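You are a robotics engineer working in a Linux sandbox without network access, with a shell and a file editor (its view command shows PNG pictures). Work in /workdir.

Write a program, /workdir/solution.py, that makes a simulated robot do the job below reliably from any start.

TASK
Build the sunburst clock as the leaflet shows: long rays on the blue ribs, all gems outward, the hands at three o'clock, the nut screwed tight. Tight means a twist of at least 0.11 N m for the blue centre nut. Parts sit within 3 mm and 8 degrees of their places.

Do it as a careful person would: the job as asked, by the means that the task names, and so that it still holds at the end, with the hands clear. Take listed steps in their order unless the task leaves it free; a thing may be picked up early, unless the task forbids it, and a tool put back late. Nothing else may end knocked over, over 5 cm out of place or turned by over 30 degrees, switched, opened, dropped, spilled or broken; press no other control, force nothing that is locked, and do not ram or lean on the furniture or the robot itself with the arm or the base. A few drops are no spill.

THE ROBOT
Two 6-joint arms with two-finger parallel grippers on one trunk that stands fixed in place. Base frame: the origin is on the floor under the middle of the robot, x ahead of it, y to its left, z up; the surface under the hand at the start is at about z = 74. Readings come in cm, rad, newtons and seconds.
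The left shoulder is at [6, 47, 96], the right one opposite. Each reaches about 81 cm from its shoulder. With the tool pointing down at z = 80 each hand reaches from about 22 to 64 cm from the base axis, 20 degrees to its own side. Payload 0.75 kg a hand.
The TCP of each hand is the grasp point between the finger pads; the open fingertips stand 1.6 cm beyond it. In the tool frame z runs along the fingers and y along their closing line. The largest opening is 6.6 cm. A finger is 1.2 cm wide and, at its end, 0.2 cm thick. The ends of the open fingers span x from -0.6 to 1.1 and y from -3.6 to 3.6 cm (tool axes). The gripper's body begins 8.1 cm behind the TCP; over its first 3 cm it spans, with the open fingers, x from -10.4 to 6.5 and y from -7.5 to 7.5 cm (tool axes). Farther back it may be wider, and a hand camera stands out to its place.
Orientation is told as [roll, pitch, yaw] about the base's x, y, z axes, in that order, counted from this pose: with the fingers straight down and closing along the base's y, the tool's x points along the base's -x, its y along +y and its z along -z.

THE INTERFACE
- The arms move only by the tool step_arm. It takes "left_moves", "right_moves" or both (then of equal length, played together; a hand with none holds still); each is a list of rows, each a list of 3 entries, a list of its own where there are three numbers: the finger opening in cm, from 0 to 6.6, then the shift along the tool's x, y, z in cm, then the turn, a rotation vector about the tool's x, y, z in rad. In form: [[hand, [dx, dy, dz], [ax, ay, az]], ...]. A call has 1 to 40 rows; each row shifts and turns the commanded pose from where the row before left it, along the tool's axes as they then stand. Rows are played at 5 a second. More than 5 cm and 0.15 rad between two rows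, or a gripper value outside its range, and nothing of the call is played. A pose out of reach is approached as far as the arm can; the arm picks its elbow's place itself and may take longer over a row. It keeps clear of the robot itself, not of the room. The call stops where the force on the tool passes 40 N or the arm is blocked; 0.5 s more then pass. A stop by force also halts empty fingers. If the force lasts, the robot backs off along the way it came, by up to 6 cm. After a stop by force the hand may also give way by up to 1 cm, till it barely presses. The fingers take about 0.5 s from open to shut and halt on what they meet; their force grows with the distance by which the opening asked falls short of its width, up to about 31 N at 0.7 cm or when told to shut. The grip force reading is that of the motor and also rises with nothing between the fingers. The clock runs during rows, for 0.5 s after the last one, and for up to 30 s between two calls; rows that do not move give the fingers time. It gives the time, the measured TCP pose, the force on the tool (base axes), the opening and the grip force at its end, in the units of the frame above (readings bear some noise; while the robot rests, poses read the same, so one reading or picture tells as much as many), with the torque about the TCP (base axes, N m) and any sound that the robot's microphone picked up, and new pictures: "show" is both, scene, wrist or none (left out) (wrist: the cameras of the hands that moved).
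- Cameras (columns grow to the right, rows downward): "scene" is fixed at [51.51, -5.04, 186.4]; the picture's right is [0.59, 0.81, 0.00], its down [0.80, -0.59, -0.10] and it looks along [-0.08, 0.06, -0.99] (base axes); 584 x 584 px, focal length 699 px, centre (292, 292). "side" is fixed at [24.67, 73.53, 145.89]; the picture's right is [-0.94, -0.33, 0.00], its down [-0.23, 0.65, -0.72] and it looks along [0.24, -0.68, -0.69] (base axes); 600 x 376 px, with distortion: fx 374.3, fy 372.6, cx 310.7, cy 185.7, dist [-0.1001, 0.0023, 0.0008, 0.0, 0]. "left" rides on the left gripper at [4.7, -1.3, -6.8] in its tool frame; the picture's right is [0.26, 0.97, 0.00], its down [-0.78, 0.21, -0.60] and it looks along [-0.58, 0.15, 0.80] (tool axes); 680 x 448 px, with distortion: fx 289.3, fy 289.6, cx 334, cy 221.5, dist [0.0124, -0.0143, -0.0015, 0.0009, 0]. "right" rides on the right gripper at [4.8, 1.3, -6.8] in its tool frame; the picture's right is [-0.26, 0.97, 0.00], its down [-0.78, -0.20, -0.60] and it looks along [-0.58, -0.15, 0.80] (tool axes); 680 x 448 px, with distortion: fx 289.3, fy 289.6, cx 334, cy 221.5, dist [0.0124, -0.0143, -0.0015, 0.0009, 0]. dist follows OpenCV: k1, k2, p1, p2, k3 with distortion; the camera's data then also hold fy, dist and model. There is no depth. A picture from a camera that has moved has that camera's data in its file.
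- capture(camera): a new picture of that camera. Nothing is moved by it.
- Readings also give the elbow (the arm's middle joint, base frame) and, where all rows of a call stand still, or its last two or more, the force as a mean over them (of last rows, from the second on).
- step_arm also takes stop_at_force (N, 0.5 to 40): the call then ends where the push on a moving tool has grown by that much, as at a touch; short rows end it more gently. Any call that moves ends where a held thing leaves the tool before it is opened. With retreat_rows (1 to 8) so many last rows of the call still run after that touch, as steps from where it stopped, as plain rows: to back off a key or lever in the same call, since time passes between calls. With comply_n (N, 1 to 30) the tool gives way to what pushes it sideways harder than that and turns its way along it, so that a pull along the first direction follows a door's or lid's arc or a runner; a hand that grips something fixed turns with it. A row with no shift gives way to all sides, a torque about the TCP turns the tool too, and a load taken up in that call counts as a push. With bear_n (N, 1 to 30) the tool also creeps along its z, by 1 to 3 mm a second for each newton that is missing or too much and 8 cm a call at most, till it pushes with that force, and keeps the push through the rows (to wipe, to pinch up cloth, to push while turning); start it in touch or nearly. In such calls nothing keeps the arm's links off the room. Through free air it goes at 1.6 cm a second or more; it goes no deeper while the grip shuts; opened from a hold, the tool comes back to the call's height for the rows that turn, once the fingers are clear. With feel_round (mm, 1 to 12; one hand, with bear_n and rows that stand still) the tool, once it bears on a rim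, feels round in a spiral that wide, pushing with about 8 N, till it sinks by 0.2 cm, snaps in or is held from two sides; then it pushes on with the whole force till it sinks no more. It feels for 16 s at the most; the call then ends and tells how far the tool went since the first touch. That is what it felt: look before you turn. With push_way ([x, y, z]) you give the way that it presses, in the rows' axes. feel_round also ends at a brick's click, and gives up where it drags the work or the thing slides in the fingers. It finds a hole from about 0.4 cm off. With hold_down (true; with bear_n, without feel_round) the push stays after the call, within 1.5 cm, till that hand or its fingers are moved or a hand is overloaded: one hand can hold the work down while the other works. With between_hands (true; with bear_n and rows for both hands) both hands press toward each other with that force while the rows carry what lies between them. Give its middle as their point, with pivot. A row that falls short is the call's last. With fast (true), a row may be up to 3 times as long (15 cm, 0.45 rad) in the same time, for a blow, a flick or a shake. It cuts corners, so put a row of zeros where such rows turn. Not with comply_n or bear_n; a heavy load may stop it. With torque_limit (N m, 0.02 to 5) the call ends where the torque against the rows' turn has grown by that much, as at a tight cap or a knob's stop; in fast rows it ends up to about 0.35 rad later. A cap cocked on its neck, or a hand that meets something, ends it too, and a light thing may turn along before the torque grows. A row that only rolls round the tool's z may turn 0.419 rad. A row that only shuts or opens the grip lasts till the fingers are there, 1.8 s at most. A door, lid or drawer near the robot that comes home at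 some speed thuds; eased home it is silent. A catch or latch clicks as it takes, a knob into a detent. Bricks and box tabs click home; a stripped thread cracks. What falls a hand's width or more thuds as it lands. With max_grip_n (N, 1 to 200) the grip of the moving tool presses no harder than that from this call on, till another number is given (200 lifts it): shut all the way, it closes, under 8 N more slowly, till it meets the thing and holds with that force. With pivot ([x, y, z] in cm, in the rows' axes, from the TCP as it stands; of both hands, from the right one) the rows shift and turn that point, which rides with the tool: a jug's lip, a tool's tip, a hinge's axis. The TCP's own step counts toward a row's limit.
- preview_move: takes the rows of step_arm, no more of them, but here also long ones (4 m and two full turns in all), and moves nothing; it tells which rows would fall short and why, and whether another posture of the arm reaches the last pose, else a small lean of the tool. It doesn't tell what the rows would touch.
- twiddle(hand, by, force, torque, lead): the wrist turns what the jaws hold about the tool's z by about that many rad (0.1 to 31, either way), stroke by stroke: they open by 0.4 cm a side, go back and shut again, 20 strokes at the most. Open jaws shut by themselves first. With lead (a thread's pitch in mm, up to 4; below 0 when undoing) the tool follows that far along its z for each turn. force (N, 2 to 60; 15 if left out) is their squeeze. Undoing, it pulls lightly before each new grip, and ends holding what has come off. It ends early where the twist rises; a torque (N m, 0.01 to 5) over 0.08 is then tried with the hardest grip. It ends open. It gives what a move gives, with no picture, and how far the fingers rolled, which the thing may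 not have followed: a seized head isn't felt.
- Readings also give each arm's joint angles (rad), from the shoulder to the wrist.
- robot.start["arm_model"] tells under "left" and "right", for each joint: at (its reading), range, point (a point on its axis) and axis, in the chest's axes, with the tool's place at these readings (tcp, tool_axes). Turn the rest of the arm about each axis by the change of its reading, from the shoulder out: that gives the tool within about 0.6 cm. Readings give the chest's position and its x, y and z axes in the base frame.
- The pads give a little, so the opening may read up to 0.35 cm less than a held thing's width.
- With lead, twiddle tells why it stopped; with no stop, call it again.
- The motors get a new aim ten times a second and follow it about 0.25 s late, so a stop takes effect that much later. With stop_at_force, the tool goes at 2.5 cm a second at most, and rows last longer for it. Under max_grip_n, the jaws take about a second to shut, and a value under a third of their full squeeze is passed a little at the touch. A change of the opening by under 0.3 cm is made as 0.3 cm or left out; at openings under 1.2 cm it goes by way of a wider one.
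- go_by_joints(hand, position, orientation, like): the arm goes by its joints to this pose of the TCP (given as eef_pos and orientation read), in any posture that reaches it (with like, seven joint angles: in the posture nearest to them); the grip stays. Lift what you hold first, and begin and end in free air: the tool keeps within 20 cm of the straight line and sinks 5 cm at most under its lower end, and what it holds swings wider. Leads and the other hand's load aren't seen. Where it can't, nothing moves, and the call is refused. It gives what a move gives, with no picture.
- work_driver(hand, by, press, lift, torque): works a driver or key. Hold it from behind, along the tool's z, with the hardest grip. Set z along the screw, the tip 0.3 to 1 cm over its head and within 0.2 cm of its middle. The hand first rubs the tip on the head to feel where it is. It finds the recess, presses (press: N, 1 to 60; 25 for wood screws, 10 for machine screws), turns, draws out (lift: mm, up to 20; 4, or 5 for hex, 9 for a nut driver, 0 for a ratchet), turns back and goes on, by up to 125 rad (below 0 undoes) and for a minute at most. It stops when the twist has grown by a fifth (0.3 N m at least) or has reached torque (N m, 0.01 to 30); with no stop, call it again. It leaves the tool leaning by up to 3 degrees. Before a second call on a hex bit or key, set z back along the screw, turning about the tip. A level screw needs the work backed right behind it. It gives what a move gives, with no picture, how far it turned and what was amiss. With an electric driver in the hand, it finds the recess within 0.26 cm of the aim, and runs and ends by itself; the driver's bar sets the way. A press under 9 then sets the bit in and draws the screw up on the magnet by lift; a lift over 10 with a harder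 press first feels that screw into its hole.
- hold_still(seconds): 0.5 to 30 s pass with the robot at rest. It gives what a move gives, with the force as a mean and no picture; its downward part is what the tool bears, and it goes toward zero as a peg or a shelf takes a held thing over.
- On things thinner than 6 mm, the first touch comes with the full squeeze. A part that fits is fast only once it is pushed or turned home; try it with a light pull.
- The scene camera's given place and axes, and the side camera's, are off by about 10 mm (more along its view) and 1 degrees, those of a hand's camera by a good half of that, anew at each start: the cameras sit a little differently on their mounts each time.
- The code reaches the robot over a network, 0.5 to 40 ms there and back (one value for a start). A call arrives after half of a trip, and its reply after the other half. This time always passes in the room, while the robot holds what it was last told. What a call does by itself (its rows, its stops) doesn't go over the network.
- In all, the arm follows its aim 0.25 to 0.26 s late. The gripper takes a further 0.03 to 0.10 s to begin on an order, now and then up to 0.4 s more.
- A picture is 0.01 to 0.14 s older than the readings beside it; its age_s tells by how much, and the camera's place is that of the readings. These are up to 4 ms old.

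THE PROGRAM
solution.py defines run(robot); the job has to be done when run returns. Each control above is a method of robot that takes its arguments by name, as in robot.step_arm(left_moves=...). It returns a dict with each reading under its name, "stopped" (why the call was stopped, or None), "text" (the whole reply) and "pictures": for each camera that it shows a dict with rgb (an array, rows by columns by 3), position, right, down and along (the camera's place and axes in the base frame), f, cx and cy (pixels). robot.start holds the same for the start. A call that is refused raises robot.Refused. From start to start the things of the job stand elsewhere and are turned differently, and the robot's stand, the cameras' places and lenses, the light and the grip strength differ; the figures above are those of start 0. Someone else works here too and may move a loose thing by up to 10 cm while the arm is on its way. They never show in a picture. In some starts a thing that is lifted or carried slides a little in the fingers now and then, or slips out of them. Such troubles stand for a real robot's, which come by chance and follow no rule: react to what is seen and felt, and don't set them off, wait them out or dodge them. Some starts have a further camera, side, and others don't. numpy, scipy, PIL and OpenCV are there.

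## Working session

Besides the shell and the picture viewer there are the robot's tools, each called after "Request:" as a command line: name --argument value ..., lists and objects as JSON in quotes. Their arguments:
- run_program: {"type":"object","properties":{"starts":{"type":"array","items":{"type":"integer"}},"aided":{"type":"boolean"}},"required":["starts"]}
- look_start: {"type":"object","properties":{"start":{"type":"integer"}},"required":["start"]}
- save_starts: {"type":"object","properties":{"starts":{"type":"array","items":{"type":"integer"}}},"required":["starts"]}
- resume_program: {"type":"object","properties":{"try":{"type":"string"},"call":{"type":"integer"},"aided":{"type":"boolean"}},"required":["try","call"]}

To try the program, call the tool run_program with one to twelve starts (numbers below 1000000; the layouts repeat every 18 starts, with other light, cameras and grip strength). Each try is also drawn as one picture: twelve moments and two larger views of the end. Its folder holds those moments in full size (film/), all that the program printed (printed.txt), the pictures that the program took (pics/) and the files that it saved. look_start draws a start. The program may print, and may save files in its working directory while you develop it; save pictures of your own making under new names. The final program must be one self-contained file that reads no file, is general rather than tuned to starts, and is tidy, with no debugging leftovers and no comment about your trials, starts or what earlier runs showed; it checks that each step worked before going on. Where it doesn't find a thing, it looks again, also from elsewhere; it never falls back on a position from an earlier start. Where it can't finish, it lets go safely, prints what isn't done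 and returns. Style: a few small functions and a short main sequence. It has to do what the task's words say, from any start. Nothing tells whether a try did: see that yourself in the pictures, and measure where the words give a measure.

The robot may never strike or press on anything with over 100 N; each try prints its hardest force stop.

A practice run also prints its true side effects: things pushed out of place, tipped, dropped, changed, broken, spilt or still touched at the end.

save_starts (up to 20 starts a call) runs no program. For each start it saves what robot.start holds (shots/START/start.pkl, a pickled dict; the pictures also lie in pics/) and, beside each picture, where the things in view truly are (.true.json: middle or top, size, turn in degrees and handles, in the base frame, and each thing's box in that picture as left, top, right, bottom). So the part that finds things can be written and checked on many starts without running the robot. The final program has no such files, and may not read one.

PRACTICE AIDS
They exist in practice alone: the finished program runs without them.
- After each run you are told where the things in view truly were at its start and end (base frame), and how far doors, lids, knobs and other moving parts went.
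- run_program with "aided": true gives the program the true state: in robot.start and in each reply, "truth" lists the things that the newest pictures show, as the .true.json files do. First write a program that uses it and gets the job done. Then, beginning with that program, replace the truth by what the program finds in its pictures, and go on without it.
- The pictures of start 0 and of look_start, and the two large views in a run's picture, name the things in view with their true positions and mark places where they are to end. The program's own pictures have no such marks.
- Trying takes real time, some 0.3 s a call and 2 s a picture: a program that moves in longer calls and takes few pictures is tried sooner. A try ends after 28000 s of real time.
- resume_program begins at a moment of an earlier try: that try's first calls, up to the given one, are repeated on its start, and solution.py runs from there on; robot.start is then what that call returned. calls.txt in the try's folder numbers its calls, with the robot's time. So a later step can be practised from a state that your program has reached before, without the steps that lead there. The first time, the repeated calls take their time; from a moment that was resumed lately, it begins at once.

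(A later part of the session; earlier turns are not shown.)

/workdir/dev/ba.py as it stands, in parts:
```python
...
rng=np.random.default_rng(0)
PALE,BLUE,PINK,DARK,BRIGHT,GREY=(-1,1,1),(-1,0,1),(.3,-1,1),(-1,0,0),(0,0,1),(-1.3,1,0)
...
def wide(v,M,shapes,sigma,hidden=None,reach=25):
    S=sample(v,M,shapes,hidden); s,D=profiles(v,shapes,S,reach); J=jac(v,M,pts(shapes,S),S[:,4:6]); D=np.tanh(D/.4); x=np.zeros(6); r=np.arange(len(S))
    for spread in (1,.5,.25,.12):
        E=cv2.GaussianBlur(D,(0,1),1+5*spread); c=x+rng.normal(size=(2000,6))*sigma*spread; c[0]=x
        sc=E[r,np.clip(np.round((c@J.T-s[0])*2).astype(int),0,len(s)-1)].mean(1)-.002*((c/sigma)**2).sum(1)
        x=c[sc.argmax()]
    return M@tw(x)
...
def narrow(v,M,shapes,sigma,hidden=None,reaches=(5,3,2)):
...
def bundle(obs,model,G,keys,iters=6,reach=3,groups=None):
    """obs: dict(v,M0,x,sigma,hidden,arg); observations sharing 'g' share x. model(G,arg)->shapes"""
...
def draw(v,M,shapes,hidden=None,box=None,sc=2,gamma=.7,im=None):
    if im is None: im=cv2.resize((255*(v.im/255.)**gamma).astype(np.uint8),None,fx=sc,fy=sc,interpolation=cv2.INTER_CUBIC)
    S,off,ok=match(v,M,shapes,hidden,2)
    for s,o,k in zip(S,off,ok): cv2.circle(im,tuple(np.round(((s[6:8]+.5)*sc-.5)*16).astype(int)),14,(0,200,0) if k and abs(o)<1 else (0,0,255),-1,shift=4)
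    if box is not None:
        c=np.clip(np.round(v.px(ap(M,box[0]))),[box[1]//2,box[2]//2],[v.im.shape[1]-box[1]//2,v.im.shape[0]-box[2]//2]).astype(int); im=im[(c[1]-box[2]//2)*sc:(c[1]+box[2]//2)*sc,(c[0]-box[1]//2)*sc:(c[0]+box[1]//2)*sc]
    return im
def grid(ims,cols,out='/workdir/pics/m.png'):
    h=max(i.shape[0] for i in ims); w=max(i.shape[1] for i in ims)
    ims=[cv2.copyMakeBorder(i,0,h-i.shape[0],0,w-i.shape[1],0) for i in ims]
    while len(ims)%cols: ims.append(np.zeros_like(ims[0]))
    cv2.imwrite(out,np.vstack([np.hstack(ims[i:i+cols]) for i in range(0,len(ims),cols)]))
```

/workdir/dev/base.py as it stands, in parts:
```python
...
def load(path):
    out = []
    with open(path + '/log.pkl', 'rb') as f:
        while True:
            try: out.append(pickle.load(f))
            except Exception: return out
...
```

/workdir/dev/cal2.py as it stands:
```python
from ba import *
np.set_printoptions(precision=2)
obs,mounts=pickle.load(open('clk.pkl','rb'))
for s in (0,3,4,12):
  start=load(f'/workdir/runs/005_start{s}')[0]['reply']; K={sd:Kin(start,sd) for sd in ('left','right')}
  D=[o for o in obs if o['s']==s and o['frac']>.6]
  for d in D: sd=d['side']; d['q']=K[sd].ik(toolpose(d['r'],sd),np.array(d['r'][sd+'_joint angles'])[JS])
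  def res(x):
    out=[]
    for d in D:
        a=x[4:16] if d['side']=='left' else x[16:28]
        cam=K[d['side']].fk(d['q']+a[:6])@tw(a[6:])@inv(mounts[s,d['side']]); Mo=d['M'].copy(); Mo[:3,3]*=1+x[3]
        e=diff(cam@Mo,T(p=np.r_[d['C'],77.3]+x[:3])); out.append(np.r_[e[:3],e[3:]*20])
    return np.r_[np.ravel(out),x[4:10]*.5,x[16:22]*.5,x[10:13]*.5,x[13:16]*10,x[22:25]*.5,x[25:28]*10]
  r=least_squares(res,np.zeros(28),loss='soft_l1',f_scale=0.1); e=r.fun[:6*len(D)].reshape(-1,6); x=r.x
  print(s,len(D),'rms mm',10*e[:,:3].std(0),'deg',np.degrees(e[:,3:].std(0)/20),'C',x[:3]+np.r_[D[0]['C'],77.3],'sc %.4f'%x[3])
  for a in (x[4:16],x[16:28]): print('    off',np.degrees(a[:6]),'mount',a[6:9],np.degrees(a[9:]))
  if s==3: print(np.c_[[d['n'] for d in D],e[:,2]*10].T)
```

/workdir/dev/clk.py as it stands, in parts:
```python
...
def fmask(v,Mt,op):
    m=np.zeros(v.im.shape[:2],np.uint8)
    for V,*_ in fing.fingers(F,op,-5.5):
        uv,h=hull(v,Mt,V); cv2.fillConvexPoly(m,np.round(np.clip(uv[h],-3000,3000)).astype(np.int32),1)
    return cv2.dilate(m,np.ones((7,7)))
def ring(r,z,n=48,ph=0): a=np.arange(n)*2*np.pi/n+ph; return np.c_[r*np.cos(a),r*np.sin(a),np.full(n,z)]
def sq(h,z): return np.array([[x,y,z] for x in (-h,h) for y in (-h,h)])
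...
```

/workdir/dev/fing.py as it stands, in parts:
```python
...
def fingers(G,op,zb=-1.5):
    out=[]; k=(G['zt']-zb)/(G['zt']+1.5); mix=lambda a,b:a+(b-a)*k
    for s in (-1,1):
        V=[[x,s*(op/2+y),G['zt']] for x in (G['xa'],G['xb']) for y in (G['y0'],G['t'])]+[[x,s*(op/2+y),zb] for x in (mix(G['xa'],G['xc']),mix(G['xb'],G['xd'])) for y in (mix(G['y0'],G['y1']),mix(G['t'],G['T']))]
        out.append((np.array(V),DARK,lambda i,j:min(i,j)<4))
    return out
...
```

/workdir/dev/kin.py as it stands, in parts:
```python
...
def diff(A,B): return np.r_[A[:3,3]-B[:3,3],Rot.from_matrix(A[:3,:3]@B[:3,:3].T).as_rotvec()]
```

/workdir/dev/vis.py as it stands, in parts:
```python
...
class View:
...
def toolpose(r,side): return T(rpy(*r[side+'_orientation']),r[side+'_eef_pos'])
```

```bash
cd /workdir/dev; python3 cal2.py; cat > part2.py <<'E'
from clk import *
log=load('/workdir/runs/004_start0')
def prism(xy,z0,z1): return np.array([[x,y,z] for z in (z0,z1) for x,y in xy],float)
def hand(G,arg):
    ch=PINK if arg=='m' else DARK; tip=5.4 if arg=='m' else 3.6; g=lambda k:G[arg+k]
    return [(prism([(1,-g('b')),(1,g('b')),(g('r'),g('w')),(g('r'),-g('w')),(tip,0)],G['z0'],G['z1']),ch),(np.vstack([ring(1.1,0,24),ring(1.1,.9,24)]),ch)]
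def dial(G,arg=None):
    return [(np.vstack([ring(6,0,24),ring(6,G['t'],24)]),PALE),(np.vstack([ring(G['dr'],G['t'],8),ring(G['dr']*.5,G['t']+.25,8)])+[G['dx'],0,0],PINK),(ring(G['R'],1.5,24),DARK),(sq(.75,1.5),DARK)]
def nut(G,arg=None):
    return [(np.vstack([ring(1.2,0,12),ring(1.2,G['h'],12),ring(G['r2'],G['h2'],12),ring(G['r3'],2.2,12)]),BLUE)]
def ray(G,L):
    xy=[(x,y) for x in (-L/2,L/2) for y in (-.65,.65)]
    return [(prism(xy,0,G['h']),PALE),(prism(xy,G['h'],G['h']+.001),BRIGHT),(np.vstack([ring(G['gr'],G['h']+.05,12),ring(.3,1.5,12)])+[L/2-G['gx'],0,0],DARK)]
mount={}
for side in ('left','right'):
    r=log[0]['reply']; v=View(r['pictures'][side]); M0=inv(v.pose)@toolpose(r,side); sg=np.array([.45,.45,.45,.006,.006,.006]); sh=fing.fingers(F,6.6)
    M=wide(v,M0,sh,sg,reach=50); M=wide(v,M,sh,sg/3); mount[side],fr=narrow(v,M,sh,sg)
def get(n,side,name,near,model,G,arg):
    r=log[n]['reply']; v=View(r['pictures'][side]); hid=fmask(v,mount[side],r[side+'_opening']+.1); sh=model(G,arg)
    t=min([t for t in log[0]['reply']['truth'] if t['name']==name],key=lambda t:np.hypot(t['centre'][0]-near[0],t['centre'][1]-near[1]))
    off={'minute hand':-2.15,'hour hand':-1.25}.get(name,0)
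    W=T(rv([0,0,np.radians(t['yaw']+90)]),[*t['centre'][:2],75])@T(p=[off,0,0])
    rr=log[{33:32,50:49,67:66,84:83,101:100}.get(n,n)]['reply']
    best=None
    for k in range(24):
        M=mount[side]@inv(toolpose(rr,side))@W@tw(rng.normal(size=6)*[.7,.7,.3,.03,.03,.05]); sg=np.array([.4,.4,.3,.05,.05,.08])
        M=wide(v,M,sh,sg,hid,30); M=wide(v,M,sh,sg/2,hid,15); M,fr=narrow(v,M,sh,sg,hid)
        if best is None or fr>best[0]: best=(fr,M)
    return dict(v=v,M0=best[1],sigma=np.array([.3,.3,.3,.05,.05,.05]),hidden=hid,arg=arg,n=n,side=side)
ims=[]
def do(model,G,L):
    obs=[get(n,sd,nm,near,model,G,arg) for ns,sd,nm,near,arg in L for n in ns]
    for k in range(2): bundle(obs,model,G,list(G),6,reach=4)
    for o in obs:
        ims.append(draw(o['v'],o['M'],model(G,o['arg']),o['hidden'],box=([0,0,0],220,220) if model!=dial else ([0,0,0],380,320),sc=2 if model!=dial else 1)); print(o['n'],round(o['frac'],2),diff(inv(mount[o['side']])@o['M'],np.eye(4))[:3],log[o['n']]['reply'][o['side']+'_opening'])
do(hand,dict(mb=.28,mr=4.5,mw=.42,hb=.3,hr=2.5,hw=.5,z0=0.,z1=.25),[((81,82,84),'right','minute hand',(44,-38),'m'),((98,99,101),'right','hour hand',(46,-43),'h')])
do(dial,dict(t=.25,dr=.3,dx=5.4,R=1.5),[((64,65,67),'right','clock dial',(52,-27),None)])
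do(nut,dict(h=1.2,r2=1.,h2=1.75,r3=.5),[((30,31,33),'left','blue centre nut',(44,26),None)])
do(ray,dict(h=1.1,gr=.58,gx=.7),[((47,48,50),'left','short ray',(36,27),7.3)])
grid(ims,4)
E
python3 part2.py
```

```text
0 21 rms mm [0.22 0.28 0.33] deg [0.11 0.12 0.06] C [43.49 -1.38 77.26] sc 0.0004
    off [ 0.33 -0.2   0.22 -1.25 -0.1  -2.03] mount [-0.   -0.01  0.04] [-1.2 -0.1  0. ]
    off [ 0.4  -0.35  0.15 -0.26 -0.69  2.03] mount [-0.05 -0.03 -0.01] [-0.29 -0.16  0.01]
3 14 rms mm [0.26 0.27 0.4 ] deg [0.19 0.19 0.12] C [49.27 -1.62 77.44] sc -0.0049
    off [-0.52 -0.53  0.34  1.62 -2.26  1.45] mount [ 0.04 -0.08  0.05] [-0.97 -0.17 -0.  ]
    off [-0.81 -0.52  0.16  1.83 -1.38  0.44] mount [-0.13 -0.1  -0.03] [-0.11  0.22  0.  ]
[[ 9.   10.   11.   12.   14.   16.   20.   28.   29.   30.   31.   32.   34.   38.  ]
 [ 0.25  0.33  0.22  0.19 -0.31 -1.1   0.36  0.19  0.11 -0.06  0.05 -0.04  0.08 -0.67]]
4 21 rms mm [0.45 0.22 0.42] deg [0.16 0.12 0.08] C [ 53.17 -11.28  77.12] sc 0.0033
    off [ 1.55 -0.04  0.32 -4.43 -0.03 -2.28] mount [ 0.03 -0.03 -0.04] [-0.02  0.21  0.01]
    off [-0.42 -0.03 -0.28  1.21  1.56 -0.12] mount [-0.02 -0.04  0.05] [-0.2   0.12 -0.  ]
12 17 rms mm [0.35 0.38 0.51] deg [0.14 0.17 0.08] C [48.97  3.52 77.38] sc 0.0001
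    off [-1.37 -0.45  0.25  2.99 -0.51  3.16] mount [0.02 0.04 0.01] [ 0.05 -0.16 -0.01]
    off [-1.56 -0.82  0.53  4.17 -0.71 -7.17] mount [ 0.01 -0.11 -0.06] [ 0.1  -0.14 -0.02]
frac 0.67 mb=0.306±0.032 mr=4.210±0.121 mw=0.449±0.023 hb=0.310±0.025 hr=2.400±0.070 hw=0.470±0.019 z0=0.048±0.116 z1=0.332±0.109
frac 0.71 mb=0.304±0.029 mr=4.191±0.117 mw=0.447±0.023 hb=0.306±0.025 hr=2.381±0.068 hw=0.467±0.018 z0=0.053±0.111 z1=0.351±0.102
81 0.81 [ 0.186 -0.706  4.281] 4.53
82 0.73 [ 0.183 -0.61   1.612] 4.54
84 0.7 [ 0.197 -0.025  1.66 ] 2.06
98 0.62 [-0.057 -0.408  4.472] 4.54
99 0.56 [-0.111 -0.349  1.783] 4.54
101 0.82 [-0.228 -0.046  1.823] 2.06
frac 0.64 t=0.465±0.023 dr=0.341±0.180 dx=5.482±0.100 R=1.555±0.010
frac 0.64 t=0.468±0.023 dr=0.275±0.180 dx=5.493±0.101 R=1.558±0.010
64 0.72 [-0.078 -0.581  5.229] 4.49
65 0.62 [-0.243 -0.486  2.079] 4.5
67 0.59 [-0.238 -0.016  2.064] 3.03
frac 0.69 h=1.348±0.095 r2=1.036±0.101 h2=1.672±0.154 r3=0.500±0.200
frac 0.76 h=1.384±0.087 r2=1.015±0.112 h2=1.690±0.165 r3=0.500±0.200
30 0.76 [0.73  0.053 4.334] 4.5
31 0.68 [0.674 0.169 1.642] 4.5
33 0.82 [ 0.633 -0.05   1.498] 2.31
frac 0.78 h=1.167±0.126 gr=0.599±0.017 gx=0.735±0.039
frac 0.76 h=1.168±0.126 gr=0.598±0.016 gx=0.739±0.039
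47 0.73 [0.504 0.333 4.567] 4.51
48 0.91 [0.276 0.453 1.991] 4.51
50 0.66 [0.213 0.107 1.679] 1.2
```

View /workdir/pics/m.png

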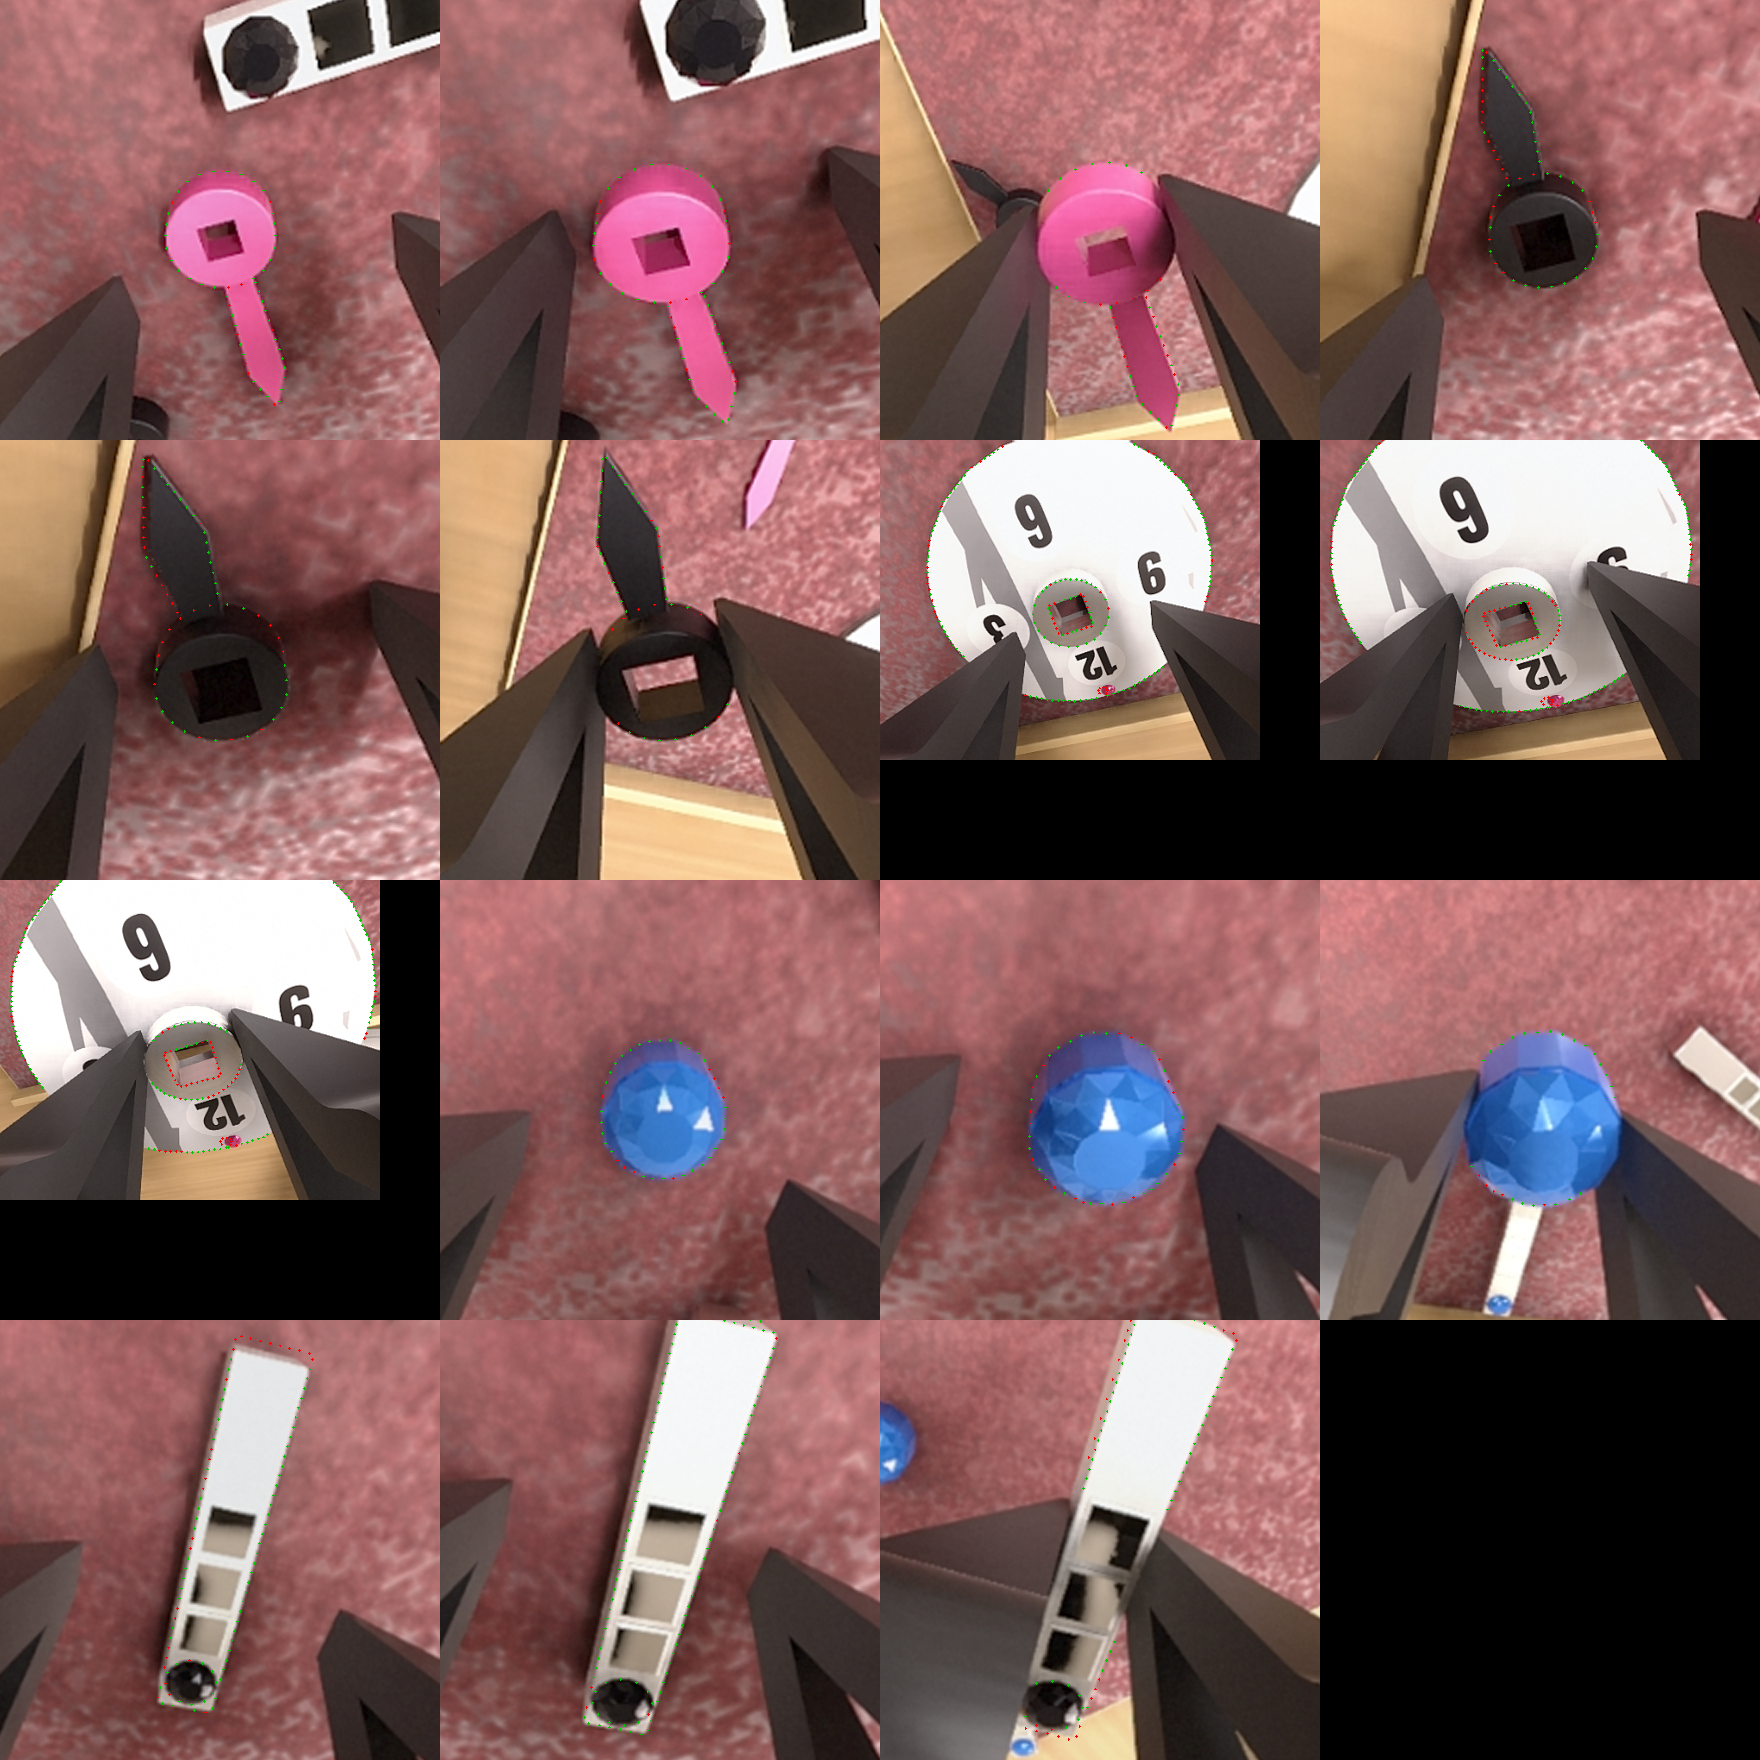

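```bash
cd /workdir
python3 - <<'E'
import cv2,glob,numpy as np,os
ims=[]
for s in range(18):
    f=glob.glob(f'shots/{s}/pics/*side.png')
    if f:
        im=cv2.imread(f[0]); im=cv2.resize(im,(400,250),interpolation=cv2.INTER_AREA); cv2.putText(im,str(s),(3,16),0,.6,(0,255,0),2); ims.append(im)
while len(ims)%4: ims.append(ims[0]*0)
cv2.imwrite('pics/m.png',np.vstack([np.hstack(ims[i:i+4]) for i in range(0,len(ims),4)]))
E
```

```text
(no output)
```

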